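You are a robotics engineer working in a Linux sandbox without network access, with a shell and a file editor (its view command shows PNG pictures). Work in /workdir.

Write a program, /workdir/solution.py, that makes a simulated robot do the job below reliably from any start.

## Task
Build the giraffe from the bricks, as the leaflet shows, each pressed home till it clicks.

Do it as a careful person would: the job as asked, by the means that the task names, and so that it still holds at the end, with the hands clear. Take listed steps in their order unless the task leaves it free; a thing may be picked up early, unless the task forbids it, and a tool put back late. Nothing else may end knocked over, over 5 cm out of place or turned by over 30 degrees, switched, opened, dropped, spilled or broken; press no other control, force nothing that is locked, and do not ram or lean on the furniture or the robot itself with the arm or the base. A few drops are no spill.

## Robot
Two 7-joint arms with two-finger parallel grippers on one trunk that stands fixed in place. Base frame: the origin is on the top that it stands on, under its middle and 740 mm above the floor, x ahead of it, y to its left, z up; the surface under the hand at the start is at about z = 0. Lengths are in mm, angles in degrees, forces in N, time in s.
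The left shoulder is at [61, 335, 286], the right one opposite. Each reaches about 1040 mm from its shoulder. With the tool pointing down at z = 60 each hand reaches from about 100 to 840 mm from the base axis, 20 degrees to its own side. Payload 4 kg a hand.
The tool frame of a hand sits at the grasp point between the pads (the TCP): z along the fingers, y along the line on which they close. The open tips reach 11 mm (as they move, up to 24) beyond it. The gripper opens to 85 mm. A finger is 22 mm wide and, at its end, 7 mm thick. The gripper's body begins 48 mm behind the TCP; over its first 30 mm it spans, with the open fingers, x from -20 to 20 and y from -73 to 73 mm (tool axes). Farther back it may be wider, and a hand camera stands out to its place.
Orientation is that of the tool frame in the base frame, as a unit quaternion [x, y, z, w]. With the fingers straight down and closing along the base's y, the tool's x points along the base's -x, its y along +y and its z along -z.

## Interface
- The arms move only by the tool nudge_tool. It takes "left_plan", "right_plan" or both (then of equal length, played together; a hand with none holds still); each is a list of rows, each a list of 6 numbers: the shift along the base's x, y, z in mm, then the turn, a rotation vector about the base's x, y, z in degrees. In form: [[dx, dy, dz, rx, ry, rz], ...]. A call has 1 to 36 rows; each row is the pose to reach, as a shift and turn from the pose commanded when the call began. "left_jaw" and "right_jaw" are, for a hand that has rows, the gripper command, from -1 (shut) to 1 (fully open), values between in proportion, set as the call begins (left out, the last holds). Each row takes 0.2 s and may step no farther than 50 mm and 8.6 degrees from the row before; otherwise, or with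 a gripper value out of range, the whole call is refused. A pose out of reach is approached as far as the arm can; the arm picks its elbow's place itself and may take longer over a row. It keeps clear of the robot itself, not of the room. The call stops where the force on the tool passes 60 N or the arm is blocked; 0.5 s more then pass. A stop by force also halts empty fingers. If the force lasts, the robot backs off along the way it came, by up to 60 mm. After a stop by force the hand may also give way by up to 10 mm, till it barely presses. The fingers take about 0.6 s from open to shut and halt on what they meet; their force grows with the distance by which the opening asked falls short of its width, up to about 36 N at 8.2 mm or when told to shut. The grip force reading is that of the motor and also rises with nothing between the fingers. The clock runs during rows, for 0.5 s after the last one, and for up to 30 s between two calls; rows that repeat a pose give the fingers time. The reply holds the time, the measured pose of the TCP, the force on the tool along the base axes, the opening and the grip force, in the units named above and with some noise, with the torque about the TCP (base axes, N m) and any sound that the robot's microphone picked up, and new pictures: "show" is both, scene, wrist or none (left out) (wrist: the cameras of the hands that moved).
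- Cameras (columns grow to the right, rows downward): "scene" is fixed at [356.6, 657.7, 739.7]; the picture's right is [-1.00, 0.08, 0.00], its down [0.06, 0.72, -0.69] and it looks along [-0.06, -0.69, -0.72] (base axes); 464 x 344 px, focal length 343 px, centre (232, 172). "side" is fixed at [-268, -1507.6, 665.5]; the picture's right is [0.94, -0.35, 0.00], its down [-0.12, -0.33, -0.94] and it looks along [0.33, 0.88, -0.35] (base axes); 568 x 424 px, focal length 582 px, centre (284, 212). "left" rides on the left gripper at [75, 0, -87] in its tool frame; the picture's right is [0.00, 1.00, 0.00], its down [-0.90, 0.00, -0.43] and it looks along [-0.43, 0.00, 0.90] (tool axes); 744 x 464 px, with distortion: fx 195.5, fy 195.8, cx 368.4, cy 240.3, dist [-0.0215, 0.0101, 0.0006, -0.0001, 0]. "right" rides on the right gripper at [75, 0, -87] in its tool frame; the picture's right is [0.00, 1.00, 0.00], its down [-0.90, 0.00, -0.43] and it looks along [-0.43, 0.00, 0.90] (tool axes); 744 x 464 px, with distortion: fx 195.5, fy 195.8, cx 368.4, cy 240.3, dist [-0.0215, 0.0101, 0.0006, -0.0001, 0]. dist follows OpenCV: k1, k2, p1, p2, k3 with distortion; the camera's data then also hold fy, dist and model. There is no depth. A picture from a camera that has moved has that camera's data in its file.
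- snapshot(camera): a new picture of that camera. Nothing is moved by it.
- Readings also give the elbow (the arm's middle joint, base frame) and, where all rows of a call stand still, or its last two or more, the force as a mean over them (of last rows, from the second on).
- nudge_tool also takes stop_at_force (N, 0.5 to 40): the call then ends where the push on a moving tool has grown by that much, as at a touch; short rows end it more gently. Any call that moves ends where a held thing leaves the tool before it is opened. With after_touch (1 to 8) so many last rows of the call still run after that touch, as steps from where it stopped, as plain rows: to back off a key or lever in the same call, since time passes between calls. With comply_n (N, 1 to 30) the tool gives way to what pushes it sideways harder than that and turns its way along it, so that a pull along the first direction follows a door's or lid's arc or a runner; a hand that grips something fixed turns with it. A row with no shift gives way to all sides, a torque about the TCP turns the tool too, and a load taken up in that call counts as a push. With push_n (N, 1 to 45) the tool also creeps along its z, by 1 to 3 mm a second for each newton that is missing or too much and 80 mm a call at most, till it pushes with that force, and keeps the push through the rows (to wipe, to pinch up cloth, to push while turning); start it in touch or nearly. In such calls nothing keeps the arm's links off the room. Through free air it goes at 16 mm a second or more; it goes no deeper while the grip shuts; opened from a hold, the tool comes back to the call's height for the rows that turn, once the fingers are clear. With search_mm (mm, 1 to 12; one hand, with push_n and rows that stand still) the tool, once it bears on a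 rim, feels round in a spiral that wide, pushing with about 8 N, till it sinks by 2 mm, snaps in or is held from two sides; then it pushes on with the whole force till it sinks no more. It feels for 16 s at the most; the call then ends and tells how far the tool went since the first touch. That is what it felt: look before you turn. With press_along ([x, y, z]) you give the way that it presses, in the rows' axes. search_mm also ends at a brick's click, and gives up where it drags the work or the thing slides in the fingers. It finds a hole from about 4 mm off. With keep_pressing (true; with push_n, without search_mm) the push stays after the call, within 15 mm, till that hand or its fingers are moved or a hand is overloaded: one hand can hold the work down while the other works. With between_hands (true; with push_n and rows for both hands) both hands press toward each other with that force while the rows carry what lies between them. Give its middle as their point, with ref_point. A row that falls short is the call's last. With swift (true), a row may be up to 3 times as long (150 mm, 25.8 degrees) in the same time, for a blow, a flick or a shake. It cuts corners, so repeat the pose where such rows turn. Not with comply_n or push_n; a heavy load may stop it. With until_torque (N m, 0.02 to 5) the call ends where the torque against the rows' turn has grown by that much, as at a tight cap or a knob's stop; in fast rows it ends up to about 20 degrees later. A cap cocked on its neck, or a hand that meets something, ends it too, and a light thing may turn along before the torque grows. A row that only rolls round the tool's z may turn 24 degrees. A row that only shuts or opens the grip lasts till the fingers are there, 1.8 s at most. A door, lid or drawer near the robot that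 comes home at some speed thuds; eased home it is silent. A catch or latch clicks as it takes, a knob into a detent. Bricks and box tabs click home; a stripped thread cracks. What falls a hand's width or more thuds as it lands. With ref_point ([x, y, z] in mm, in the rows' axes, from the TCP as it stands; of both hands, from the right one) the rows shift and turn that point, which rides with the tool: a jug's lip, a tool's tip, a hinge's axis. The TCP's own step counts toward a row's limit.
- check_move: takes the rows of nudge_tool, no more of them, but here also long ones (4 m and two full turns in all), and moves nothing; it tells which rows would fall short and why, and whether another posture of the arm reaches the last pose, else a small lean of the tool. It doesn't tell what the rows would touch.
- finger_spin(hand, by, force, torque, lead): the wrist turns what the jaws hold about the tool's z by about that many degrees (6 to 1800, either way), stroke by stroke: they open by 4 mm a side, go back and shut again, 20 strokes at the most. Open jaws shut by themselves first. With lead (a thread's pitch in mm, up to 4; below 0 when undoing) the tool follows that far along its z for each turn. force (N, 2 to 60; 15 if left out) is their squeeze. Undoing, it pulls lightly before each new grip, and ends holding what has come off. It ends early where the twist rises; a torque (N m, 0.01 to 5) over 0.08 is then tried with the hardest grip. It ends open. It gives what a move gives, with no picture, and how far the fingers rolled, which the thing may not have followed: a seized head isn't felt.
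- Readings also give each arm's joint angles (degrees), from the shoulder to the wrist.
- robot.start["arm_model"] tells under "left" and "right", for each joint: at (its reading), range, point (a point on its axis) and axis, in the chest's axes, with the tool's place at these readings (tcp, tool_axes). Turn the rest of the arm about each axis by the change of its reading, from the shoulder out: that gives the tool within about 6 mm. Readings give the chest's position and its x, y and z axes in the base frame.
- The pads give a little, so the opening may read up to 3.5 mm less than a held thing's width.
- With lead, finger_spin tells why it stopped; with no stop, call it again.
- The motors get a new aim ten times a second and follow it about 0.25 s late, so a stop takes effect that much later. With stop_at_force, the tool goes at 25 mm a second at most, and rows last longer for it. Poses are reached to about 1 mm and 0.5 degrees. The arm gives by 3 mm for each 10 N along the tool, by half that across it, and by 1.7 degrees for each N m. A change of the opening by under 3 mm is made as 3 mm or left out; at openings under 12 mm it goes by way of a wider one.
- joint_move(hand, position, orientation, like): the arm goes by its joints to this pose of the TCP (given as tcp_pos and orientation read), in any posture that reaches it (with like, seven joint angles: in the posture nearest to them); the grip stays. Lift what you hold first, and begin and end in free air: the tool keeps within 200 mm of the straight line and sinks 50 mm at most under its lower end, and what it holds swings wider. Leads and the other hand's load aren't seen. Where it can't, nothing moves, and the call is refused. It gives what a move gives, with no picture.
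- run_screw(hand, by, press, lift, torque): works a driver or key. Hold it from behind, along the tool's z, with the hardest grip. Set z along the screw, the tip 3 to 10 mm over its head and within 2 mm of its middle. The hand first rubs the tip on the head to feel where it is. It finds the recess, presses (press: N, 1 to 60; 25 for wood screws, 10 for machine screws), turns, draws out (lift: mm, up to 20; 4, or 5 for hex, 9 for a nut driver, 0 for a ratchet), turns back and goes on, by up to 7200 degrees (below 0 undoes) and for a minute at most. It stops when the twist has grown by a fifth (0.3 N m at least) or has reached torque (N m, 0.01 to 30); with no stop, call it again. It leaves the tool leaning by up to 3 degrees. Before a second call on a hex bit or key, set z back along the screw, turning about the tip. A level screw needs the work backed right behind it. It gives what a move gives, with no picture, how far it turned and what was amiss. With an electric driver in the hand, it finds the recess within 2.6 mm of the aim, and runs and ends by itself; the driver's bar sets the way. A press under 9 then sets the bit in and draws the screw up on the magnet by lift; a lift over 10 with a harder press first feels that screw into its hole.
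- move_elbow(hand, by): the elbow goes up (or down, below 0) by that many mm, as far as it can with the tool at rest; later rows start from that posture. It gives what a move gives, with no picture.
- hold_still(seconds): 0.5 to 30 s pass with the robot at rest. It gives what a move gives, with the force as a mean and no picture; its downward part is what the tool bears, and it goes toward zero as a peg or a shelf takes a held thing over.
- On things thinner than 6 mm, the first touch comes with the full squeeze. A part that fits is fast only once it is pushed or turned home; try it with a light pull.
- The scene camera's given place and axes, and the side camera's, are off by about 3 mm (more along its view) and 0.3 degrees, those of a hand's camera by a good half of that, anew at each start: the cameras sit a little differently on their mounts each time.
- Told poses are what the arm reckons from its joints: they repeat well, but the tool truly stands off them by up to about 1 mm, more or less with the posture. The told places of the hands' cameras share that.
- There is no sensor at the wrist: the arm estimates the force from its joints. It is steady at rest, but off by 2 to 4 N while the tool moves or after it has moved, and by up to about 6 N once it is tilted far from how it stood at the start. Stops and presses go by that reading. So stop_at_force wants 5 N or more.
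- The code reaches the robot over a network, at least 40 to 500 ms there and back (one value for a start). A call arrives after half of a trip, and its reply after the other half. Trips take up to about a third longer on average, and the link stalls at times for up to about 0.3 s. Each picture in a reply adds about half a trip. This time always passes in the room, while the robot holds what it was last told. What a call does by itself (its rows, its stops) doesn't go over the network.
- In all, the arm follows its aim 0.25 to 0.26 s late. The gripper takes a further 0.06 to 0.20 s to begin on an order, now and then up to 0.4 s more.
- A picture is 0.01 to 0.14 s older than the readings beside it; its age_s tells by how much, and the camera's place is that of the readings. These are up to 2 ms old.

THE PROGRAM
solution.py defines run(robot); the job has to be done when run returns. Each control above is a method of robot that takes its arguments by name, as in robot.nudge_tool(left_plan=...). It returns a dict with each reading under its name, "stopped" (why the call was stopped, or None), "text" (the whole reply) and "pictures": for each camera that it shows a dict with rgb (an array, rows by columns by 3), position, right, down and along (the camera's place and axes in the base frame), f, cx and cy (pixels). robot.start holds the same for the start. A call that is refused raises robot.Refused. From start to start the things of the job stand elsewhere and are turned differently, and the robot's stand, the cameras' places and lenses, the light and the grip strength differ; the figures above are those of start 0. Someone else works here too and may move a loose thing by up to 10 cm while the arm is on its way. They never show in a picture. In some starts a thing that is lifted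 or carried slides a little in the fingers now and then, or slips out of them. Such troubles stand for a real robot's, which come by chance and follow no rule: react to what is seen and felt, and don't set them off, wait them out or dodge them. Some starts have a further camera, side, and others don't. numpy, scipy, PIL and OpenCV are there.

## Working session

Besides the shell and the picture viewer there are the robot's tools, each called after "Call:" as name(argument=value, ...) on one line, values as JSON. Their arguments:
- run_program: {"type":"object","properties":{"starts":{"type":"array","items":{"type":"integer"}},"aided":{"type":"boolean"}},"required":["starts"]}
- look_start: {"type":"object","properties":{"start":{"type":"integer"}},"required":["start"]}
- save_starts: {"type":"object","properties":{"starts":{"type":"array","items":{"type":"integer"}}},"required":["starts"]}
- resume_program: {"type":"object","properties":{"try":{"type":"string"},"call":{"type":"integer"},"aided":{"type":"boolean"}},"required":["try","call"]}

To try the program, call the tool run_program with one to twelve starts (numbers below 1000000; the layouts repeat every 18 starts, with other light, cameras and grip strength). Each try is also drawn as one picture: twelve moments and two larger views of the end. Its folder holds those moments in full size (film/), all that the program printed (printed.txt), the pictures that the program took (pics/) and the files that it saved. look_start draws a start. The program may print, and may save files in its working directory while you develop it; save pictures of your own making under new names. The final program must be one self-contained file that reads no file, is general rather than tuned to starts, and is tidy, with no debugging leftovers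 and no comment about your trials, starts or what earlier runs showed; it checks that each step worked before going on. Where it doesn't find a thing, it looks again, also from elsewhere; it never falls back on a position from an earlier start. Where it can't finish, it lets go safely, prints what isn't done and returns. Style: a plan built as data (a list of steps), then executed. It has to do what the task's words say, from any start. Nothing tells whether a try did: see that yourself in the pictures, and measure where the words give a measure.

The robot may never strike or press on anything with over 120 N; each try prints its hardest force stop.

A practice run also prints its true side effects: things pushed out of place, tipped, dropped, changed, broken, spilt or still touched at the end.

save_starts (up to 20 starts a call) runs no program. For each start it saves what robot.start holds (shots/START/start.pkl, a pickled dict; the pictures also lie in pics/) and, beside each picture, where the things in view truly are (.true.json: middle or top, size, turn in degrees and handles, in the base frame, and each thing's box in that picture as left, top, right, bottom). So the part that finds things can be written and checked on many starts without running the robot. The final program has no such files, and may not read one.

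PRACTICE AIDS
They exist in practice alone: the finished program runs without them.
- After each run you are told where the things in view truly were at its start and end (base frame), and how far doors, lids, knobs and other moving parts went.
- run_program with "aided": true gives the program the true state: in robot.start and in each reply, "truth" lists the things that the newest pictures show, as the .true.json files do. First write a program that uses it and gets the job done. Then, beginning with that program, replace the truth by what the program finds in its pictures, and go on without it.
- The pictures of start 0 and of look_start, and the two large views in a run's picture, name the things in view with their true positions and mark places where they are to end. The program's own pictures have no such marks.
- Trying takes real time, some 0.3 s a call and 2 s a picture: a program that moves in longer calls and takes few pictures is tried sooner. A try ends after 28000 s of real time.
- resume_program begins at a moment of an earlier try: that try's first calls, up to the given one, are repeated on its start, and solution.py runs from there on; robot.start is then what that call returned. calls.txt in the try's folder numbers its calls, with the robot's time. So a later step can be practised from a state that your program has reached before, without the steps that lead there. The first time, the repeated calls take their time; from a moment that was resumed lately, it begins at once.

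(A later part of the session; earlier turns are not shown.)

```bash
cd /workdir; cat parts/70_build.py
```

```text
# ---------------------------------------------------------------------------------------------
# Doing the job
# ---------------------------------------------------------------------------------------------

PRESS_IN_HAND, PRESS_ON_TOP = 23.0, 46.0    # held by its sides, a brick slides under a harder push
# Try by try: how far the brick is slid round on the studs, and about which point beside the aim.
WIGGLES = [(1.2, (0, 0)), (1.6, (0, 0)), (1.2, (0.9, 0)), (1.2, (-0.5, 0.8)), (1.2, (-0.5, -0.8)), (2.2, (0, 0))]
TRIAL_LIFT = 7.0
BARE_SEAT = 0.22
TRIES_PER_STEP = 8


@dataclass(eq=False)
class Load:
    """The brick in a hand."""
    arm: Arm
    brick: Brick
    width: float
    held: Pose      # the brick in the tool frame
    unmoved: bool = True

    @property
    def there(self):
        return abs(self.arm.opening - self.width) < 3.5

    @property
    def pose(self):
        return self.arm.pose @ self.held


def nearest_turn(shape, pose, like):
    """Of the poses that are the same for this shape, the one that is turned most like another."""
    return max((pose @ Pose.flat(0, 0, 0, spin) for spin in shape.same_turns),
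               key=lambda one: np.trace(one.R.T @ like.R))


def bearers(step):
    """Where along the plate's studs the step's brick has something under it."""
    below = [other.along for other in PLAN if other.bears(step) and other.shape.length <= step.shape.length]
    return below or [step.along]


class Builder:
    def __init__(self, robot):
        self.link = Link(robot)
        self.arms = [Arm(self.link, side) for side in ('left', 'right')]
        self.rng = np.random.default_rng(0)
        self.table, self.load = Table(None, [arm.chain.foot for arm in self.arms]), None
        self.focus = np.array([300.0, 0.0, 0.0])    # where a search begins

    # --- getting about -----------------------------------------------------------------------

    def chooser(self):
        return Chooser(self.table, self.arms)

    def travel(self, arm, q):
        """Take an arm through free air to a posture."""
        other, = (one for one in self.arms if one is not arm)
        balls = [HAND_BALLS, finger_balls(arm.opening)]
        if self.load and self.load.arm is arm:
            balls.append(held_balls(self.load.brick.shape, self.load.held))
        obstacles = self.table.overhead() + other.chain.capsules(other.q)
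        way = arm.chain.route(arm.q, q, np.vstack(balls), obstacles, self.rng)
        if way is None:
            raise Trouble(f'the {arm.side} arm finds no free way')
        for waypoint in way:
            for piece in arm.chain.split(arm.q, waypoint):
                arm.swing(piece)

    def park(self, arm):
        if np.abs(arm.q - arm.parked).max() > 12:
            self.travel(arm, arm.parked)

    def go(self, stop):
        """Bring the hand to the pose before a stop, with the other arm out of the way."""
        self.park(*(one for one in self.arms if one is not stop.arm))
        if np.abs(stop.arm.q - stop.q).max() > 3:
            self.travel(stop.arm, stop.q)

    # --- looking -----------------------------------------------------------------------------

    def hand(self, arm):
        """What hides part of the table from that hand's camera."""
        solids = hand_solids(arm.pose, arm.opening)
        if self.load and self.load.arm is arm:
            return np.concatenate([solids, model_of(self.load.brick.shape).at(self.load.pose).solids])
        return solids

    def sight_plate(self, arm, view):
        """The plate's pose in this picture, or None. Its height also trims the camera's place."""
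        plate = self.table.locate_plate(view, self.hand(arm))
        if plate and np.linalg.norm(plate.p - view.pose.p) < 420 and arm.pose.R[2, 2] < -0.9:
            error = plate.p[2]
            if abs(arm.camera_trim + error) < 7:
                arm.camera_trim += error
                view.pose, plate = view.pose.shifted(-error * UP), plate.shifted(-error * UP)
        return plate

    def take_in(self, arm, view):
        plate = self.table.plate
        if plate is None or in_sight(view, plate.apply(rim_marks(0, 5)), self.hand(arm)).mean() > 0.5:
            self.sight_plate(arm, view)
        self.table.notice(view, self.hand(arm))

    def look_at(self, point, distance):
        yaws = np.arange(0, 360, 45) + self.rng.uniform(0, 45)
        stop = self.chooser().lookout(point, distance, yaws, pitches=(0, -25, -50))
        note('look_at', point, distance, stop and stop.arm.side)  #DEV
        if stop:
            self.go(stop)
            self.take_in(stop.arm, stop.arm.picture())
            self.table.visited.append(stop.tool)

    def look_again(self, brick):
        self.table.bricks.remove(brick)
        self.look_at(brick.middle, 200)

    def sweep(self, done, distance, looks=16):
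        """Look at the parts of the table not yet seen, the near ones first, until done() holds."""
        table = self.table
        for _ in range(looks):
            cells = table.cells[table.unseen]
            if done() or not len(cells):
                return
            crowd = (np.linalg.norm(cells[:, None] - cells, axis=2) < distance / 2).sum(1)
            point = cells[(np.sqrt(crowd) - np.linalg.norm(cells - self.focus, axis=1) / 110).argmax()]
            table.unseen &= np.linalg.norm(table.cells - point, axis=1) > 70
            self.look_at(point, distance)

    def survey(self):
        """Find the leaflet, the plate and as many bricks as the plan has."""
        views = {name: View(picture) for name, picture in self.link.readings['pictures'].items()}
        stand = find_leaflet(list(views.values()))
        for arm in self.arms:
            if stand is None:
                arm.move(arm.aim.shifted(150 * UP), stride=40)
                views[arm.side] = arm.picture()
                stand = find_leaflet(list(views.values()))
        self.table = table = Table(stand, [arm.chain.foot for arm in self.arms])
        for arm in self.arms:
            self.take_in(arm, views[arm.side])
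        self.sweep(lambda: table.plate and not any(map(table.lacks, BRICK_COLOURS)), 300, looks=3)
        if table.plate is None:
            self.find_plate()

    def find_plate(self):
        """Look for the plate where it was, then all over the table."""
        table, before = self.table, self.table.plate
        if before:
            self.look_at(before.p + (table.height + 20) * UP, 210)
        for distance in (330, 260):
            table.unseen[:] = True
            self.sweep(lambda: table.plate is not before, distance)
        if table.plate is before:
            raise DeadEnd('the base plate is not to be seen')

    def find(self, step):
        """The known bricks that may be of the step's kind; where there is none, look for one."""
        table = self.table

        def fitting():
            return [brick for brick in table.bricks if brick.score > GOOD_FIT and brick.may_be_for(step)]

        def check_doubtful():
            alike = [brick for brick in table.bricks if brick.colour == step.colour]
            for brick in sorted(alike, key=lambda one: (one.score > GOOD_FIT, -one.seen_from)):
                if not fitting() and brick in table.bricks and not all(brick.rank[:2]):
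                    self.look_again(brick)

        for distance in (280, 230, 280):
            self.sweep(lambda: fitting() or not table.lacks(step.colour), distance)
            check_doubtful()
            self.sweep(fitting, distance)
            check_doubtful()
            if fitting():
                return fitting()
            table.unseen[:] = True
            for brick in table.bricks:
                brick.seen_from = np.inf
        raise DeadEnd('no such brick is to be seen')

    def sight_load(self, view):
        """Bring the held brick's place in the hand up to date; object if it isn't what it should be."""
        load, tool = self.load, self.load.arm.pose
        model, hand = model_of(load.brick.shape), hand_solids(tool, load.arm.opening)
        guess = load.pose
        frame = np.c_[unit(np.cross(tool.R[:, 1], UP)), tool.R[:, 1], UP]
        kept, _ = slide(view, model, guess, hand, (0.8, 0.8, 0), (5, 4, 0), frame)
        kept, score = refine(view, model, kept, (3, 3, 0.6 if load.unmoved else 1.0, 0.2, 0.3, 0.3), hand, frame)
        middle = Pose(tool.apply([0, 0, tip_reach(load.width) - 6]), frame)
        tried = [slide(view, model, middle @ Pose(np.zeros(3), turn('y', pitch)) @ middle.inverse() @ kept,
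                       hand, (1.5, 0, 1.5), (8, 0, 7), frame) for pitch in range(-36, 37, 6)]
        free = max(tried, key=lambda one: one[1])[0]
        for _ in range(2):
            free, free_score = refine(view, model, free, (3, 3, 3, 0.3, 4, 0.3), hand, frame)
        apart = np.linalg.norm(free.apply(model.points) - kept.apply(model.points), axis=1).max()
        gain = evidence(view, model, free, hand) / max(evidence(view, model, kept, hand), 0.1)
        note('load', (tool.inverse() @ kept).p, score, 'free', frame.T @ (free.p - kept.p), frame.T @ rotvec(free.R @ kept.R.T), free_score, gain)  #DEV
        if apart > 1.5 and gain > 1.06:
            kept, score, load.unmoved = free, free_score, False
        elif load.unmoved:
            kept = Pose(kept.p, guess.R)
        if score < GOOD_FIT:
            raise Trouble('the brick in the hand is not seen as expected')
        seen = tool.inverse() @ kept
        load.held = tool.inverse() @ kept.shifted((guess.p[2] - kept.p[2]) * UP) if load.unmoved else seen
        return seen

    # --- taking and leaving ------------------------------------------------------------------

    def choose(self, step):
        """The next transfer that brings a brick to the step's seat or nearer; one on the plate goes first."""
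        found, chooser = self.find(step), self.chooser()
        for bricks in (list(filter(self.table.on_plate, found)), found):
            direct = list(filter(None, (chooser.direct(brick, step) for brick in bricks
                                        if brick.is_for(step) and not self.table.on_plate(brick))))
            if direct:
                return min(direct, key=lambda transfer: transfer.cost)
            for brick in sorted(bricks, key=lambda one: not one.is_for(step)):
                transfer = chooser.relay(brick, step if brick.is_for(step) else None, self.rng)
                if transfer:
                    return transfer
        self.look_again(found[0])
        raise Trouble('no arm can get at the brick')

    def take(self, transfer):
        """Look at the brick from close by and, if it lies as believed, pick it up."""
        arm, grip, planned = transfer.take.arm, transfer.grip, transfer.take.tool
        opening = grip.width + TAKING_ROOM
        self.go(transfer.take)
        arm.move(transfer.take.before, opening=opening, rest=2)
        transfer.brick.seen_from = np.inf
        self.take_in(arm, arm.picture())
        self.table.visited.append(planned)
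        for brick in self.table.bricks:
            if brick.is_for(transfer.brick) and all(brick.rank[:2]):
                pose = nearest_turn(brick.shape, brick.pose, planned @ grip.tool.inverse())
                tool = pose @ grip.tool
                stop = tool.near(planned) and self.chooser().at_table(arm, tool, opening, brick)
                if stop:
                    break
        else:
            return False
        self.table.bricks.remove(brick)
        self.focus = brick.pose.p
        arm.retreat = stop.before
        arm.move(stop.before.towards(tool, 0.4))
        arm.move(tool, stride=8, stop_at_force=12)
        arm.move(tool, opening=0, rest=3)
        held = grip.tool.inverse()
        held = held.shifted((arm.pose.inverse().apply(pose.p) - held.p) * [1, 0, 1])
        self.load = Load(arm, brick, grip.width, held)
        if not self.load.there:
            self.load = None
            arm.move(tool, opening=opening, rest=3)
            raise Trouble('the fingers did not close on the brick as meant')
        return True

    def withdraw(self, arm):
        """Go back into free air from between the bricks."""
        target, arm.retreat = arm.retreat, None
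        if target:
            arm.move(target)

    def release(self):
        arm, width = self.load.arm, self.load.width
        self.load = None
        arm.move(arm.aim, opening=width + LEAVING_ROOM, rest=3)
        self.withdraw(arm)

    def set_down(self, stop, settles):
        """Leave the held brick on the table, to settle in that pose."""
        arm, brick = stop.arm, self.load.brick
        self.go(stop)
        view = arm.picture()
        self.take_in(arm, view)
        if not self.chooser().at_table(arm, stop.tool, self.load.width + LEAVING_ROOM, None):
            raise Trouble('the spot on the table is not free')
        with suppress(Trouble):
            self.sight_load(view)
        lowest = (stop.tool @ self.load.held).apply(hull_of(brick.shape))[:, 2].min()
        tool = stop.tool.shifted(max(0.5 - lowest, -1.0) * UP)
        arm.retreat = stop.before
        arm.move(stop.before.towards(tool, 0.7))
        with suppress(Trouble):
            arm.move(tool, stride=3, rest=1, stop_at_force=8)
        self.release()
        self.focus = settles.p
        self.table.bricks.append(replace(brick, pose=settles, seen_from=np.inf))
        self.take_in(arm, arm.picture())

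    def fetch(self, step):
        """Get the step's brick into a hand, in a grip that can seat it.

        Gives the stop at the seat, or None for a brick that clings to the plate already.
        """
        for _ in range(10):
            transfer = self.choose(step)
            note('transfer', step, transfer.take.arm.side, transfer.brick.pose.p, 'tool z', transfer.take.tool.R[:, 2], 'to', transfer.settles and transfer.settles.p, transfer.leave.tool.R[:, 2])  #DEV
            if not self.take(transfer):
                continue
            arm, brick = self.load.arm, self.load.brick
            if brick.upright and brick.pose.p[2] > 3 and not self.try_lift(arm):
                if brick.is_for(step) and gap(brick.pose.p, (self.table.plate @ step.seat).p) < 5:
                    return None
                self.release()
                raise Trouble('a brick clings to the plate where it does not belong')
            self.withdraw(arm)
            if transfer.settles is None:
                return transfer.leave
            self.set_down(transfer.leave, transfer.settles)
        raise Trouble('the brick could not be taken')

    # --- seating -----------------------------------------------------------------------------

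    def home_pose(self, step, view, plate):
        """The tool's pose at which the held brick is home, as this picture has it."""
        if plate is None:
            raise Trouble('the plate is not where it was')
        held = self.sight_load(view)
        seat = nearest_turn(step.shape, plate @ step.seat, self.load.pose)
        seat = Pose.flat(*seat.p, seat.yaw)
        home = seat @ held.inverse()
        tips = held.inverse().apply([(x, 0, tip_reach(self.load.width)) for x in (-11, 11)])
        hold = (plate.inverse() @ seat).apply(tips.mean(0))[0] / STUD_PITCH - step.along - step.hold_at
        note('home', (seat.inverse() @ self.load.arm.pose @ held).p, rotvec((seat.inverse() @ self.load.arm.pose @ held).R), 'tips', tips[:, 2], hold, 'dz', (self.load.arm.pose @ held).p[2] - self.load.pose.p[2], plate.p[2])  #DEV
        lowest = STUD_HEIGHT + 0.3 if step.level in (0, 3) else 1.0
        if tips[:, 2].min() < lowest or tips[:, 2].mean() > 15 or abs(hold) > 0.5 or home.R[2, 2] > -0.9:
            raise Trouble('the brick has slid too far in the fingers')
        return home

    def approach(self, step, stop):
        """Bring the held brick to just over its seat, following the plate if that has moved."""
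        arm = stop.arm
        for _ in range(4):
            self.go(stop)
            view = arm.picture()
            plate = self.sight_plate(arm, view)
            home = self.home_pose(step, view, plate)
            stop = self.chooser().at_seat(arm, home, self.load.width + LEAVING_ROOM, step)
            if stop is None:
                raise Trouble('the seat is out of reach in this grip')
            if gap(home.p, arm.pose.p) < 14:
                break
        else:
            raise Trouble('the hand does not get over the seat')
        if self.table.seat_shows(view, plate, step, self.hand(arm)) < BARE_SEAT:
            raise Trouble('the seat is not bare')
        aside = sum(2.0 * np.sign(step.along - other.along) * self.table.plate.R[:, 0]
                    for other in self.table.built
                    if other.level == step.level and abs(step.along - other.along) == 2)
        arm.retreat = stop.before
        arm.move(stop.before.shifted(aside), home.shifted(aside + 28 * UP))
        arm.move(home.shifted(aside + 15 * UP), home.shifted(aside / 4 + 12 * UP), stride=7, rest=1)

    def wiggle(self, arm, home, radius):
        """Set the brick lightly on the studs and slide it round there, so that it drops between them."""
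        touch = home.shifted(1.8 * UP)
        arm.move(home.shifted(9 * UP), touch, stride=1.0)
        shares = np.linspace(0, 1, int(14 * radius))[1:]
        angles = self.rng.uniform(0, 2 * np.pi) + 2 * np.pi * (0.6 + radius) * shares
        spiral = radius * np.sqrt(shares)[:, None] * np.c_[np.cos(angles), np.sin(angles), 0 * angles]
        note('  touch', arm.pose.p - home.p, arm.read('wrist_force'))  #DEV
        arm.move(*map(touch.shifted, spiral), touch)
        note('  wiggled', arm.pose.p - home.p, arm.read('wrist_force'))  #DEV

    def press(self, arm, home, limit, idle):
        """Push down toward a height until it clicks or the force is at its limit; then ease off."""
        heard, force = self.link.clicks, np.zeros(3)
        target = arm.aim.shifted((home - 3 - arm.aim.p[2]) * UP)
        with suppress(Trouble):
            while True:
                force = arm.weigh(target) - idle
                note('  press', arm.aim.p[2] - home, arm.pose.p[2] - home, force, self.link.clicks - heard)  #DEV
                if (self.link.clicks > heard or force[2] > limit - 2 or arm.pose.p[2] < home - 2.5
                        or arm.aim.p[2] < home - 1.3 * SAG * limit - 2):
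                    break
                deeper = np.clip(SAG * (limit - force[2]), 1, limit / 9)
                target = arm.aim.shifted(0.1 * force * [1, 1, 0] - deeper * UP)
        arm.move(Pose(arm.pose.p + 0.03 * force[2] * UP, arm.aim.R), stride=6, rest=1)

    def try_lift(self, arm):
        """Lift the held brick a little. Gives the picture from there, or None if the plate came too."""
        start = arm.aim
        arm.move(start.shifted(TRIAL_LIFT * UP), stride=3, rest=1)
        view = arm.picture()
        rests, risen = (slide(view, self.table.build, self.table.plate.shifted(height * UP), self.hand(arm),
                              (0.8, 0.8, 1), (5, 5, 2))[1] for height in (0, TRIAL_LIFT))
        note('lift', rests, risen)  #DEV
        if rests > max(risen, 0.25):
            return view
        arm.move(start, stride=2, rest=1)
        return None

    def press_in(self, step):
        """Work the held brick onto its studs, until it clicks or at least clings to them."""
        arm, heard = self.load.arm, self.link.clicks
        view = arm.picture()
        for radius, beside in WIGGLES:
            home = self.home_pose(step, view, self.table.locate_plate(view, self.hand(arm)))
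            if gap(home.p, arm.pose.p) > 5:
                raise Trouble('the plate or the brick has moved')
            home = home.shifted(TEST_OFFSET())  #DEV
            idle = arm.read('wrist_force')
            self.wiggle(arm, home.shifted([*beside, 0]), radius)
            self.press(arm, home.p[2], PRESS_IN_HAND, idle)
            if self.link.clicks > heard:
                return
            if not self.load.there:
                raise Trouble('the brick has left the fingers')
            view = self.try_lift(arm)
            if view is None:
                return
        raise Trouble('the brick does not find its studs')

    def press_on_top(self, arm, step):
        """Push a brick with the shut fingers, over each thing that bears it. Gives how proud it stands."""
        plate, proud = self.table.plate, []
        arm.move(arm.aim, opening=0, rest=3)
        for along in bearers(step):
            top = plate.apply([along * STUD_PITCH, 0, step.seat.p[2] + BRICK_HEIGHT + STUD_HEIGHT])
            top -= 6 * step.shape.sloped * (plate @ step.seat).R[:, 0]
            rot = arm.aim.R
            home = Pose(top - tip_reach(0) * rot[:, 2] + PAD_HALF_WIDTH * abs(rot[2, 0]) * UP, rot)
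            arm.retreat = Pose(np.r_[home.p[:2], max(arm.aim.p[2], home.p[2] + 12)], rot)
            arm.move(arm.retreat, home.shifted(7 * UP), rest=1)
            self.press(arm, home.p[2], PRESS_ON_TOP, arm.read('wrist_force'))
            proud.append(arm.pose.p[2] - home.p[2])
            self.withdraw(arm)
        arm.move(arm.aim.shifted(10 * UP), opening=46, rest=3)
        return max(proud)

    def build(self, step):
        """Fetch the step's brick and seat it; finish from above what the grip could not press."""
        stop = self.fetch(step)
        arm, heard = self.load.arm, self.link.clicks
        if stop:
            self.approach(step, stop)
            self.press_in(step)
        clicked = self.link.clicks > heard
        if clicked:
            self.table.built.append(step)
        self.release()
        view = arm.picture()
        plate = self.sight_plate(arm, view)
        if not plate or self.table.brick_shows(view, plate, step, self.hand(arm)) < GOOD_FIT:
            raise Trouble('the brick is not seen on its seat')
        if not clicked or len(bearers(step)) > 1:
            proud = self.press_on_top(arm, step)
            if not clicked:
                if self.link.clicks == heard and proud > 1.8:
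                    raise Trouble('the brick did not go home')
                self.table.built.append(step)

    def inspect(self):
        """Look at the giraffe from its side, and strike off what isn't there."""
        table = self.table
        yaws = table.plate.yaw + np.array([90, -90, 70, -70, 110, -110, 45, -45, 135, -135])
        point = table.plate.p + (table.height + 20) * UP
        stop = self.chooser().lookout(point, 240, yaws, pitches=(30, -50, -35))
        if stop:
            self.go(stop)
            view = stop.arm.picture()
            plate = self.sight_plate(stop.arm, view)
            if plate:
                table.check_build(view, plate, self.hand(stop.arm))
            table.notice(view, self.hand(stop.arm))

    # --- when something goes wrong -----------------------------------------------------------

    def free_hands(self):
        """Get the hands empty and into free air."""
        if self.load:
            self.load.arm.move(self.load.arm.aim, opening=0, rest=3)
            if not self.load.there:
                self.focus, self.load = self.load.arm.pose.p * [1, 1, 0], None
        for arm in self.arms:
            self.withdraw(arm)
        if self.load:
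            load = self.load
            found = self.chooser().resting_place(load.arm, load.brick.shape, load.held, load.width, self.rng)
            if found is None:
                raise Trouble('there is no place to set the brick down')
            self.set_down(*found)

    def recover(self, step):
        """Take stock after a mishap: the plate, what stands on it, and a brick that may have fallen."""
        self.free_hands()
        self.table.unseen[:] = True
        self.find_plate()
        if self.table.built:
            self.inspect()
        self.sweep(lambda: step is None or not self.table.lacks(step.colour), 250, looks=3)

    def carry_out(self, plan):
        """Do the steps in their order, taking up the work again after each mishap."""
        mishaps, troubled = Counter(), False
        while True:
            step = next((step for step in plan if step not in self.table.built), None)
            try:
                if troubled:
                    self.recover(step)
                    troubled = False
                elif step:
                    self.build(step)
                else:
                    self.inspect()
                    if len(self.table.built) == len(plan):
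                        return
            except Trouble as trouble:
                print(f'{step or "at the end"}: {trouble}')
                mishaps[step], troubled = mishaps[step] + 1, True
                if mishaps[step] >= TRIES_PER_STEP or isinstance(trouble, DeadEnd):
                    return

    def finish(self):
        """Leave nothing in the hands and take both arms clear."""
        with suppress(Trouble):
            self.free_hands()
        for arm in sorted(self.arms, key=lambda one: -one.pose.p[2]):
            with suppress(Trouble):
                self.withdraw(arm)
                self.park(arm)


def run(robot):
    builder = Builder(robot)
    try:
        builder.survey()
        builder.carry_out(PLAN)
    except Trouble as trouble:
        print(trouble)
    builder.finish()
    left = [step for step in PLAN if step not in builder.table.built]
    print('\n'.join(f'Not done: {step}' for step in left) or 'The giraffe is built.')
```

```bash
cd /workdir; cat parts/40_model.py parts/50_table.py parts/47_plate.py
```

```text
# ---------------------------------------------------------------------------------------------
# Fitting the edges of a known shape to a picture
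# ---------------------------------------------------------------------------------------------

STUD_RADIUS, BORE_RADIUS, TUBE_RADIUS, WALL, SLOPE_LIP = 4.7, 2.8, 6.0, 2.0, 6.0
FACES = 10


@dataclass(eq=False)
class Model:
    """Points on edges with their directions, and the convex solids that may hide them."""
    points: np.ndarray
    tangents: np.ndarray
    solids: np.ndarray      # solid, face, (normal, distance from the origin)

    def at(self, pose):
        normals = self.solids[..., :3] @ pose.R.T
        solids = np.dstack([normals, self.solids[..., 3] + normals @ pose.p])
        return Model(pose.apply(self.points), self.tangents @ pose.R.T, solids)

    def only(self, keep):
        return Model(self.points[keep], self.tangents[keep], self.solids)

    @staticmethod
    def join(models):
        return Model(*(np.concatenate([getattr(model, name) for model in models])
                       for name in ('points', 'tangents', 'solids')))


NO_SOLIDS = np.zeros((0, FACES, 4))


def solid(normals, corners, shrink=0.0):
    """The convex hull of the corners, given the normals of its faces."""
    normals = np.resize(unit(normals), (FACES, 3))
    return np.c_[normals, (normals @ np.transpose(corners)).max(1) - shrink]


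def box_solid(low, high, pose=Pose.flat(0, 0)):
    corners = pose.apply(list(itertools.product(*zip(low, high))))
    return solid(np.vstack([pose.R.T, -pose.R.T]), corners)


def hidden(points, eye, solids):
    """Which points have one of the solids between them and the eye."""
    blocked = np.zeros(len(points), bool)
    for faces in solids:
        outside = points @ faces[:, :3].T - faces[:, 3]
        rate = (eye - points) @ faces[:, :3].T + 1e-9
        crossing = -outside / rate
        blocked |= (np.where(rate < 0, crossing, 0).max(1).clip(0)
                    < np.where(rate > 0, crossing, 1).min(1).clip(None, 1))
    return blocked


@lru_cache
def corners_of(shape):
    """The corners of the brick's body: its side profile at both sides."""
    x, y, z = shape.size * [0.5, 0.5, 1]
    front = [(x, SLOPE_LIP), (0, z)] if shape.sloped else [(x, z)]
    return np.array([[(a, side, b) for a, b in [(-x, 0), (x, 0), *front, (-x, z)]] for side in (-y, y)])


@lru_cache
def studs_of(shape):
    """The middles of the studs' feet."""
    xs, ys = ((np.arange(n) - (n - 1) / 2) * STUD_PITCH for n in (shape.length, shape.width))
    return np.array([(x, y, shape.height) for x in xs for y in ys if x < 0 or not shape.sloped])


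@lru_cache
def model_of(shape):
    points, tangents = [], []

    def line(a, b):
        count = max(int(np.linalg.norm(b - a) / 2), 2)
        points.append(a + np.outer((np.arange(count) + 0.5) / count, b - a))
        tangents.append(np.tile(unit(b - a), (count, 1)))

    def ring(centre, radius, count):
        angle = (np.arange(count) + 0.5) * 2 * np.pi / count
        points.append(centre + radius * np.c_[np.cos(angle), np.sin(angle), 0 * angle])
        tangents.append(np.c_[-np.sin(angle), np.cos(angle), 0 * angle])
        return points[-1]

    near, far = corners_of(shape)
    for a, b in [*zip(near, far), *zip(near, np.roll(near, 1, 0)), *zip(far, np.roll(far, 1, 0))]:
        line(a, b)
    normals = np.cross(np.roll(near, -1, 0) - near, [0, 1, 0])
    solids = [solid([*-normals, (0, 1, 0), (0, -1, 0)], [*near, *far], shrink=0.15)]
    octagon = [turn('z', 45 * i)[0] for i in range(8)] + [UP, -UP]
    for foot in studs_of(shape):
        top = foot + STUD_HEIGHT * UP
        ring(top, BORE_RADIUS, 12)
        rims = [*ring(top, STUD_RADIUS, 12), *ring(foot, STUD_RADIUS, 8)]
        solids.append(solid(octagon, rims, shrink=0.3))
    rim = np.array([(-1, -1, 0), (1, -1, 0), (1, 1, 0), (-1, 1, 0)]) * (shape.size / 2 - WALL)
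    for a, b in zip(rim, np.roll(rim, 1, 0)):
        line(a, b)
    for x in (np.arange(shape.length - 1) - (shape.length - 2) / 2) * STUD_PITCH:
        ring([x, 0, 0], TUBE_RADIUS, 16)
    return Model(np.vstack(points), np.vstack(tangents), np.array(solids))


def hand_solids(tool, opening):
    """The parts of the gripper that its own camera sees."""
    y, tip = opening / 2, tip_reach(opening)
    parts = [((-12, y - 0.4, tip - 40), (12, y + 9, tip + 1)), ((-14, y - 1, tip - 60), (15, y + 16, tip - 24)),
             ((-21, y / 2 + 4, -90), (21, y / 2 + 56, tip - 42))]
    parts += [((x0, -y1, z0), (x1, -y0, z1)) for (x0, y0, z0), (x1, y1, z1) in parts]
    parts.append(((-30, -50, -130), (24, 50, -55)))
    return np.array([box_solid(low, high, tool) for low, high in parts])


def visible(view, model, pose, others):
    """The part of a model that the camera sees when it stands at that pose."""
    world = pose.apply(model.points)
    pixels = view.project(world)
    keep = ((pixels > 3) & (pixels < view.size - 4)).all(1)
    keep[keep] = ~hidden(world[keep], view.pose.p, others)
    keep[keep] = ~hidden(model.points[keep], pose.inverse().apply(view.pose.p), model.solids)
    return model.only(keep)


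def edge_pixels(view, model, pose):
    """The model's edge points in the picture, and the normals of the edges there."""
    pixels = view.project(pose.apply(model.points))
    along = unit(view.project(pose.apply(model.points + 0.1 * model.tangents)) - pixels)
    return pixels, along[:, ::-1] * [1, -1]


def agreement(view, pixels, normals):
    """How well the picture's edges run along the expected ones, point by point (-1 to 1)."""
    doubled = np.c_[normals[:, 0] ** 2 - normals[:, 1] ** 2, 2 * normals[:, 0] * normals[:, 1]]
    return (sample(view.grain, pixels) * doubled).sum(-1)


def twisted(pose, frame, twist):
    """A pose shifted and turned about its own origin by a twist given in the frame's axes."""
    spin = Rotation.from_rotvec(frame @ twist[3:], degrees=True).as_matrix()
    return Pose(pose.p + frame @ twist[:3], spin @ pose.R)


def refine(view, model, guess, play, others, frame=np.eye(3), reaches=(2.0, 1.5, 1.2, 1.0, 1.0)):
    """Draw a model onto the nearest edges. Play is the leeway of the guess: 3 shifts, 3 turns.

    Gives the pose and the mean agreement of the edges there.
    """
    seen = visible(view, model, guess, others)
    if len(seen.points) < 20:
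        return guess, 0.0
    twist, stiffness = np.zeros(6), np.diag(1 / np.square(play))
    for reach in reaches:
        pixels, normals = edge_pixels(view, seen, twisted(guess, frame, twist))
        offsets = np.linspace(-reach, reach, 17)
        probes = pixels[:, None] + offsets[:, None] * normals[:, None]
        dx, dy = (sample(plane, probes) for plane in view.slopes)
        nx, ny = normals[:, 0, None, None], normals[:, 1, None, None]
        strength = (np.linalg.norm(dx * nx + dy * ny, axis=2)
                    - 0.5 * np.linalg.norm(dx * ny - dy * nx, axis=2)).clip(0)
        peak = strength.argmax(1)
        top = strength.max(1)
        near_top = (strength - 0.8 * top[:, None]).clip(0) + 1e-9
        miss = (near_top * offsets).sum(1) / near_top.sum(1)
        weight = (top ** 2 / (top ** 2 + 5.0 ** 2) * (peak > 0) * (peak < len(offsets) - 1)
                  / (1 + (miss / (0.45 * reach)) ** 2))
        jac = np.stack([((view.project(twisted(guess, frame, twist + 0.01 * axis).apply(seen.points))
                          - pixels) * normals).sum(1) / 0.01 for axis in np.eye(6)], 1)
        weighted = jac.T * weight / 0.6 ** 2
        twist = twist + np.linalg.solve(weighted @ jac + stiffness, weighted @ miss - stiffness @ twist)
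    pose = twisted(guess, frame, twist)
    return pose, float(agreement(view, *edge_pixels(view, seen, pose)).mean())


def slide(view, model, guess, others, steps, counts, frame=np.eye(3)):
    """The shift of a model, on a grid along the frame's axes, at which its edges agree best."""
    seen = visible(view, model, guess, others)
    if len(seen.points) < 20:
        return guess, -1.0
    seen = seen.only(slice(None, None, len(seen.points) // 400 + 1))
    normals = edge_pixels(view, seen, guess)[1]
    world = guess.apply(seen.points)

    def score(shifts):
        return agreement(view, view.project(world + (shifts @ frame.T)[:, None]), normals).mean(1)

    shift, best = search(score, np.zeros(3), [(steps, counts)])
    return guess.shifted(frame @ shift), best


# ---------------------------------------------------------------------------------------------
# What is known of the table
# ---------------------------------------------------------------------------------------------

SIGHT = 560.0
LOOSE_THINGS = Box(Pose.flat(0, 0), np.array([2000, 2000, 26]))


class Table:
    """The leaflet, the plate with what is built on it, and the loose bricks as last seen."""

    def __init__(self, stand, feet):
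        leaflet = leaflet_obstacles(stand) if stand else []
        self.fixed = TRUNK + leaflet
        self.screens = np.array([box_solid(-box.half, box.half, box.pose) for box in leaflet]
                                + [box_solid((-45, -45, 0), (45, 45, 290), Pose.flat(*foot)) for foot in feet]
                                + [box_solid((-35, -35, 0), (35, 35, 120))])
        self.plate, self.built, self.bricks = None, [], []
        self.visited = []         # poses from which the tool has looked, and had better not again
        self.landmarks = [*feet, *(stand.apply(on_sheet((-200, 200), (0,))) if stand else [])]
        cells = np.array(list(itertools.product(range(-20, 941, 40), range(-620, 621, 40), [12])), float)
        bodies = self.fixed + [Capsule(foot, foot + UP, 60) for foot in feet]
        self.cells = cells[np.min([body.distance(cells) for body in bodies], 0) > 12]
        self.unseen = np.ones(len(self.cells), bool)

    @property
    def build(self):
        """The model of the plate and its bricks, in the plate's frame."""
        return Model.join([model_of(PLATE)] + [model_of(step.shape).at(step.seat) for step in self.built])

    @property
    def standing(self):
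        return [Brick(step.colour, step.shape, self.plate @ step.seat) for step in self.built]

    @property
    def supports(self):
        """The plate and its bricks."""
        return [Brick('green', PLATE, self.plate), *self.standing] if self.plate else []

    @property
    def height(self):
        return max([step.level + 1 for step in self.built] + [0]) * BRICK_HEIGHT

    @property
    def wanted(self):
        """For each colour, the shapes that are still to be built in."""
        shapes = {}
        for step in PLAN:
            if step not in self.built and step.shape not in shapes.setdefault(step.colour, []):
                shapes[step.colour].append(step.shape)
        return shapes

    def on_plate(self, brick):
        """Whether a loose brick lies on the plate, at its rim or on what is built."""
        return bool((np.abs(self.plate.inverse().apply(brick.middle)[:2]) < PLATE.size[:2] / 2 + 16).all())

    def obstacles(self, but=None):
        return self.fixed + [brick.box for brick in self.supports + self.bricks if brick is not but]

    def overhead(self, but=None):
        """What an arm on its way has to clear."""
        tall = [brick.box for brick in self.supports + self.bricks
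                if brick is not but and brick.hull[:, 2].max() > 26]
        return self.fixed + [LOOSE_THINGS] + tall

    def lacks(self, colour):
        """Whether fewer bricks of that colour are known than the plan has."""
        known = [brick for brick in self.bricks if brick.score > GOOD_FIT] + self.built
        return (sum(one.colour == colour for one in known) < sum(step.colour == colour for step in PLAN))

    def free_spots(self, shape, but=None):
        """Places between known things where a brick could stand alone, the handiest first."""
        outline = cv2.convexHull(np.float32([*self.landmarks, self.plate.p])[:, :2].copy())
        spots = self.cells[[cv2.pointPolygonTest(outline, tuple(cell[:2]), True) > 10 for cell in self.cells]]
        room = np.min([body.distance(spots) for body in self.obstacles(but)], 0) - shape.size[0] / 2
        cost = np.linalg.norm(spots - self.plate.p, axis=1) + 4 * np.maximum(0, 90 - room)
        chosen = []
        for spot in spots[room > 35][cost[room > 35].argsort()]:
            if all(gap(spot, other) > 110 for other in chosen):
                chosen.append(spot)
        return chosen

    def locate_plate(self, view, hand):
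        """Bring the plate's place up to date. Gives its pose as this picture has it, or None."""
        pose = fit_plate(view, self.build, self.plate, np.concatenate([hand, self.screens]))
        if pose:
            self.plate = Pose.flat(*pose.p[:2], 0, pose.yaw)
        return pose

    def seat_shows(self, view, plate, step, hand):
        """How well the picture shows the studs that the step's brick is to cover."""
        others = [other for other in self.built if other.level <= step.level and other != step]
        build = Model.join([model_of(PLATE)] + [model_of(other.shape).at(other.seat) for other in others])
        local = step.seat.inverse().apply(build.points)
        under = (np.abs(local[:, :2]) < step.shape.size[:2] / 2 - 1).all(1) & (np.abs(local[:, 2] - 4) < 1)
        seen = visible(view, build.only(under), plate, hand)
        score = agreement(view, *edge_pixels(view, seen, plate)).mean() if len(seen.points) > 20 else 1.0
        note('seat', len(seen.points), float(score))  #DEV
        return score

    def brick_shows(self, view, plate, step, hand):
        """How well the picture shows the step's brick on its seat."""
        solids = [model_of(other.shape).at(plate @ other.seat).solids for other in self.built if other != step]
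        others, model, seat = np.concatenate([hand, *solids]), model_of(step.shape), plate @ step.seat
        pose, _ = slide(view, model, seat.shifted(2 * UP), others, (0, 0, 0.5), (0, 0, 8))
        pose, score = refine(view, model, pose, (0.4, 0.4, 2, 0.3, 0.3, 0.5), others)
        note('placed', (seat.inverse() @ pose).p, score, colour_of(view, silhouette(view, pose.apply(hull_of(step.shape)))))  #DEV
        return score

    def check_build(self, view, plate, hand):
        """Strike off the built bricks that a picture from the side shows neither by colour nor by edges."""
        solids = np.concatenate([hand, self.screens, self.build.at(plate).solids])
        flanks = list(itertools.product((-12, -8, -4), (-16.5, 16.5), (5, 9, 13)))
        for step in sorted(self.built, key=lambda one: -one.level):
            points = (plate @ step.seat).apply(flanks)
            shares = sample(view.colours[step.colour], view.project(points[~hidden(points, view.pose.p, solids)]))
            note('check', step, len(shares), shares.mean() if len(shares) else -1)  #DEV
            if (len(shares) > 4 and shares.mean() < 0.15 and not any(step.bears(other) for other in self.built)
                    and self.brick_shows(view, plate, step, hand) < GOOD_FIT):
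                self.built.remove(step)

    def notice(self, view, hand):
        """Bring the loose bricks in this picture up to date."""
        others = np.concatenate([hand, self.screens, *(brick.model.solids[:1] for brick in self.standing)])
        self.unseen &= ~in_sight(view, self.cells, others, 0.85 * SIGHT)
        for brick in list(self.bricks):
            if in_sight(view, brick.hull, others).mean() >= 0.8 and not stays(view, brick, others):
                self.bricks.remove(brick)
                if np.linalg.norm(brick.pose.p - view.pose.p) < CLOSE_LOOK and brick.score > GOOD_FIT:
                    self.examine(view, np.argwhere(silhouette(view, brick.hull))[:, ::-1], brick.colour, others)
        for colour in self.wanted:
            tried = np.zeros(view.rgb.shape[:2], bool)
            for _ in range(3):
                taken = np.zeros(tried.shape, np.uint8)
                for brick in self.bricks + [brick for brick in self.standing if brick.colour == colour]:
                    taken |= silhouette(view, brick.hull)
                taken = cv2.dilate(taken, np.ones((5, 5), np.uint8)) > 0
                for blob in blobs((view.colours[colour] > 0.4) & ~taken & ~tried):
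                    on_hand = hidden(view.meet(blob[::10], 0), view.pose.p, hand).mean() > 0.5
                    tried[blob[:, 1], blob[:, 0]] = on_hand or not self.examine(view, blob, colour, others)

    def examine(self, view, blob, colour, others):
        """Enter the brick behind a patch, or a guess that wants a closer look. True for a good fit."""
        place, along, down = view.meet(blob.mean(0) + [(0, 0), (1, 0), (0, 1)], 12)
        area = len(blob) * np.linalg.norm(np.cross(along - place, down - place))
        if not 200 < area < 20000 or not in_sight(view, place[None], self.screens)[0]:
            return False
        neighbours = self.fixed + [brick.box for brick in self.bricks if brick.score > GOOD_FIT]
        supports = [brick.box for brick in self.supports]
        brick = identify(view, blob, colour, self.wanted.get(colour, []), supports, neighbours, others)
        if brick is None:
            if (area < 600 or np.linalg.norm(place - view.pose.p) < CLOSE_LOOK
                    or hidden(place[None], view.pose.p, others)[0]):
                return False
            brick = Brick(colour, SQUARE, Pose.flat(*place[:2]), seen_from=np.inf)
        surroundings = brick.middle + (brick.hull - brick.middle) * [1.3, 1.3, 1]
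        if in_sight(view, brick.hull, others).mean() < 0.8 or not in_sight(view, surroundings, NO_SOLIDS).all():
            brick.seen_from = np.inf
        rivals = [other for other in self.bricks if brick.overlaps(other)]
        if any(other.rank >= brick.rank for other in rivals):
            return False
        note('see', brick.colour, brick.shape.name, brick.pose.p, brick.pose.yaw, brick.pose.R[2], brick.score, brick.seen_from)  #DEV
        self.bricks = [other for other in self.bricks if other not in rivals] + [brick]
        if brick.score > GOOD_FIT and brick.seen_from < SIGHT:
            self.landmarks.append(brick.pose.p)
        return brick.score > GOOD_FIT


def in_sight(view, points, others, sight=SIGHT):
    """Which points the camera sees from near enough and from steeply enough above."""
    rays, pixels = points - view.pose.p, view.project(points)
    distance = np.linalg.norm(rays, axis=1)
    seen = (distance < sight) & (-rays[:, 2] > 0.55 * distance)
    seen &= ((pixels > 4) & (pixels < view.size - 5)).all(1)
    return seen & ~hidden(points, view.pose.p, others)


def stays(view, brick, others):
    """False where this picture can tell better what lies there, or shows that the brick is gone."""
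    distance = np.linalg.norm(brick.pose.p - view.pose.p)
    if distance < 0.8 * brick.seen_from and not (brick.seen_from < CLOSE_LOOK and brick.score > CLEAR_FIT):
        return False
    pose, score = refine(view, model_of(brick.shape), brick.pose, (3, 3, 1.5, 0.5, 0.5, 3), others)
    if score > max(0.75 * brick.score, GOOD_FIT) and gap(pose.p, brick.pose.p) < 4:
        return True
    return distance > max(brick.seen_from, 200) and view.colours['wood'][silhouette(view, brick.hull)].mean() < 0.4


def rim_marks(outward, height):
    """Points round the plate, so far outside its rim."""
    x, y = PLATE.size[:2] / 2 + outward
    return np.array([(a, side * y, height) for a in np.linspace(-x, x, 13) for side in (-1, 1)]
                    + [(side * x, b, height) for b in np.linspace(-y, y, 9) for side in (-1, 1)])


def plate_outline(view, guess, others):
    """The plate's rough pose by its green on the wood, and how many points of its rim tell it."""
    contrast = view.colours['green'] - view.colours['wood']
    inner = np.vstack([rim_marks(-4, PLATE_HEIGHT), rim_marks(-20, PLATE_HEIGHT)[::2]])
    outer = rim_marks(7, 3)

    def score(params):
        inside, outside = (sample(contrast, view.project(spread_flat(marks, params))).sum(1)
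                           for marks in (inner, outer))
        return inside - outside

    seeds = [] if guess is None else [(*guess.p[:2], guess.yaw)]
    for blob in sorted(blobs(view.colours['green'] > 0.4), key=len)[-3:]:
        spread = view.meet(blob[::len(blob) // 300 + 1], PLATE_HEIGHT)
        if not hidden(spread.mean(0)[None], view.pose.p, others)[0]:
            (x, y), _, yaw = cv2.minAreaRect(np.float32(spread[:, :2]))
            seeds += [(x, y, yaw), (x, y, yaw + 90)]
    stages = [((8, 8, 3), (5, 5, 3)), ((2, 2, 1), (3, 3, 3))]
    found = [search(score, np.array(seed), stages) for seed in seeds]
    if not found:
        return None, 0.0
    (x, y, yaw), best = max(found, key=lambda one: one[1])
    if guess is not None:
        yaw += 180 * round((guess.yaw - yaw) / 180)
    return Pose.flat(x, y, 0, yaw), best


def fit_plate(view, build, guess, others):
    """The exact pose of the plate with what stands on it, or None where it isn't seen well."""
    rough, support = plate_outline(view, guess, others)
    if support < 45:
        return None

    def fit(start, favour=0.0):
        pose, _ = slide(view, build, start, others, (1, 1, 1.5), (5, 5, 3))
        pose, _ = refine(view, build, pose, (5, 5, 3, 0.4, 0.4, 2), others)
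        pose, score = refine(view, build, pose, (2, 2, 2, 0.3, 0.3, 1), others, reaches=(1.2, 1.0, 1.0))
        return score + favour, pose

    enough = 0.45 - support / 700
    fits = [fit(guess, 0.03)] if guess is not None and gap(guess.p, rough.p) < 50 else []
    for twist in (0, -1.5, 1.5):
        if not any(score > enough + 0.15 and gap(pose.p, rough.p) < 7 for score, pose in fits):
            fits.append(fit(rough @ Pose.flat(0, 0, 0, twist)))
    _, best = max(fits, key=lambda one: one[0])
    if guess is None or gap(guess.p, best.p) > 5:
        fits += [fit(best @ Pose.flat(*STUD_PITCH * way), -0.03) for way in COMPASS[::4]]
    score, best = max(fits, key=lambda one: one[0])
    note('plate', best.p, rotvec(best.R), support, score, np.array([s for s, _ in fits]))  #DEV
    unmoved = guess is not None and gap(guess.p, best.p) < 3 and gap(rough.p, best.p) < 6
    return best if score > enough - 0.1 * unmoved else None
```

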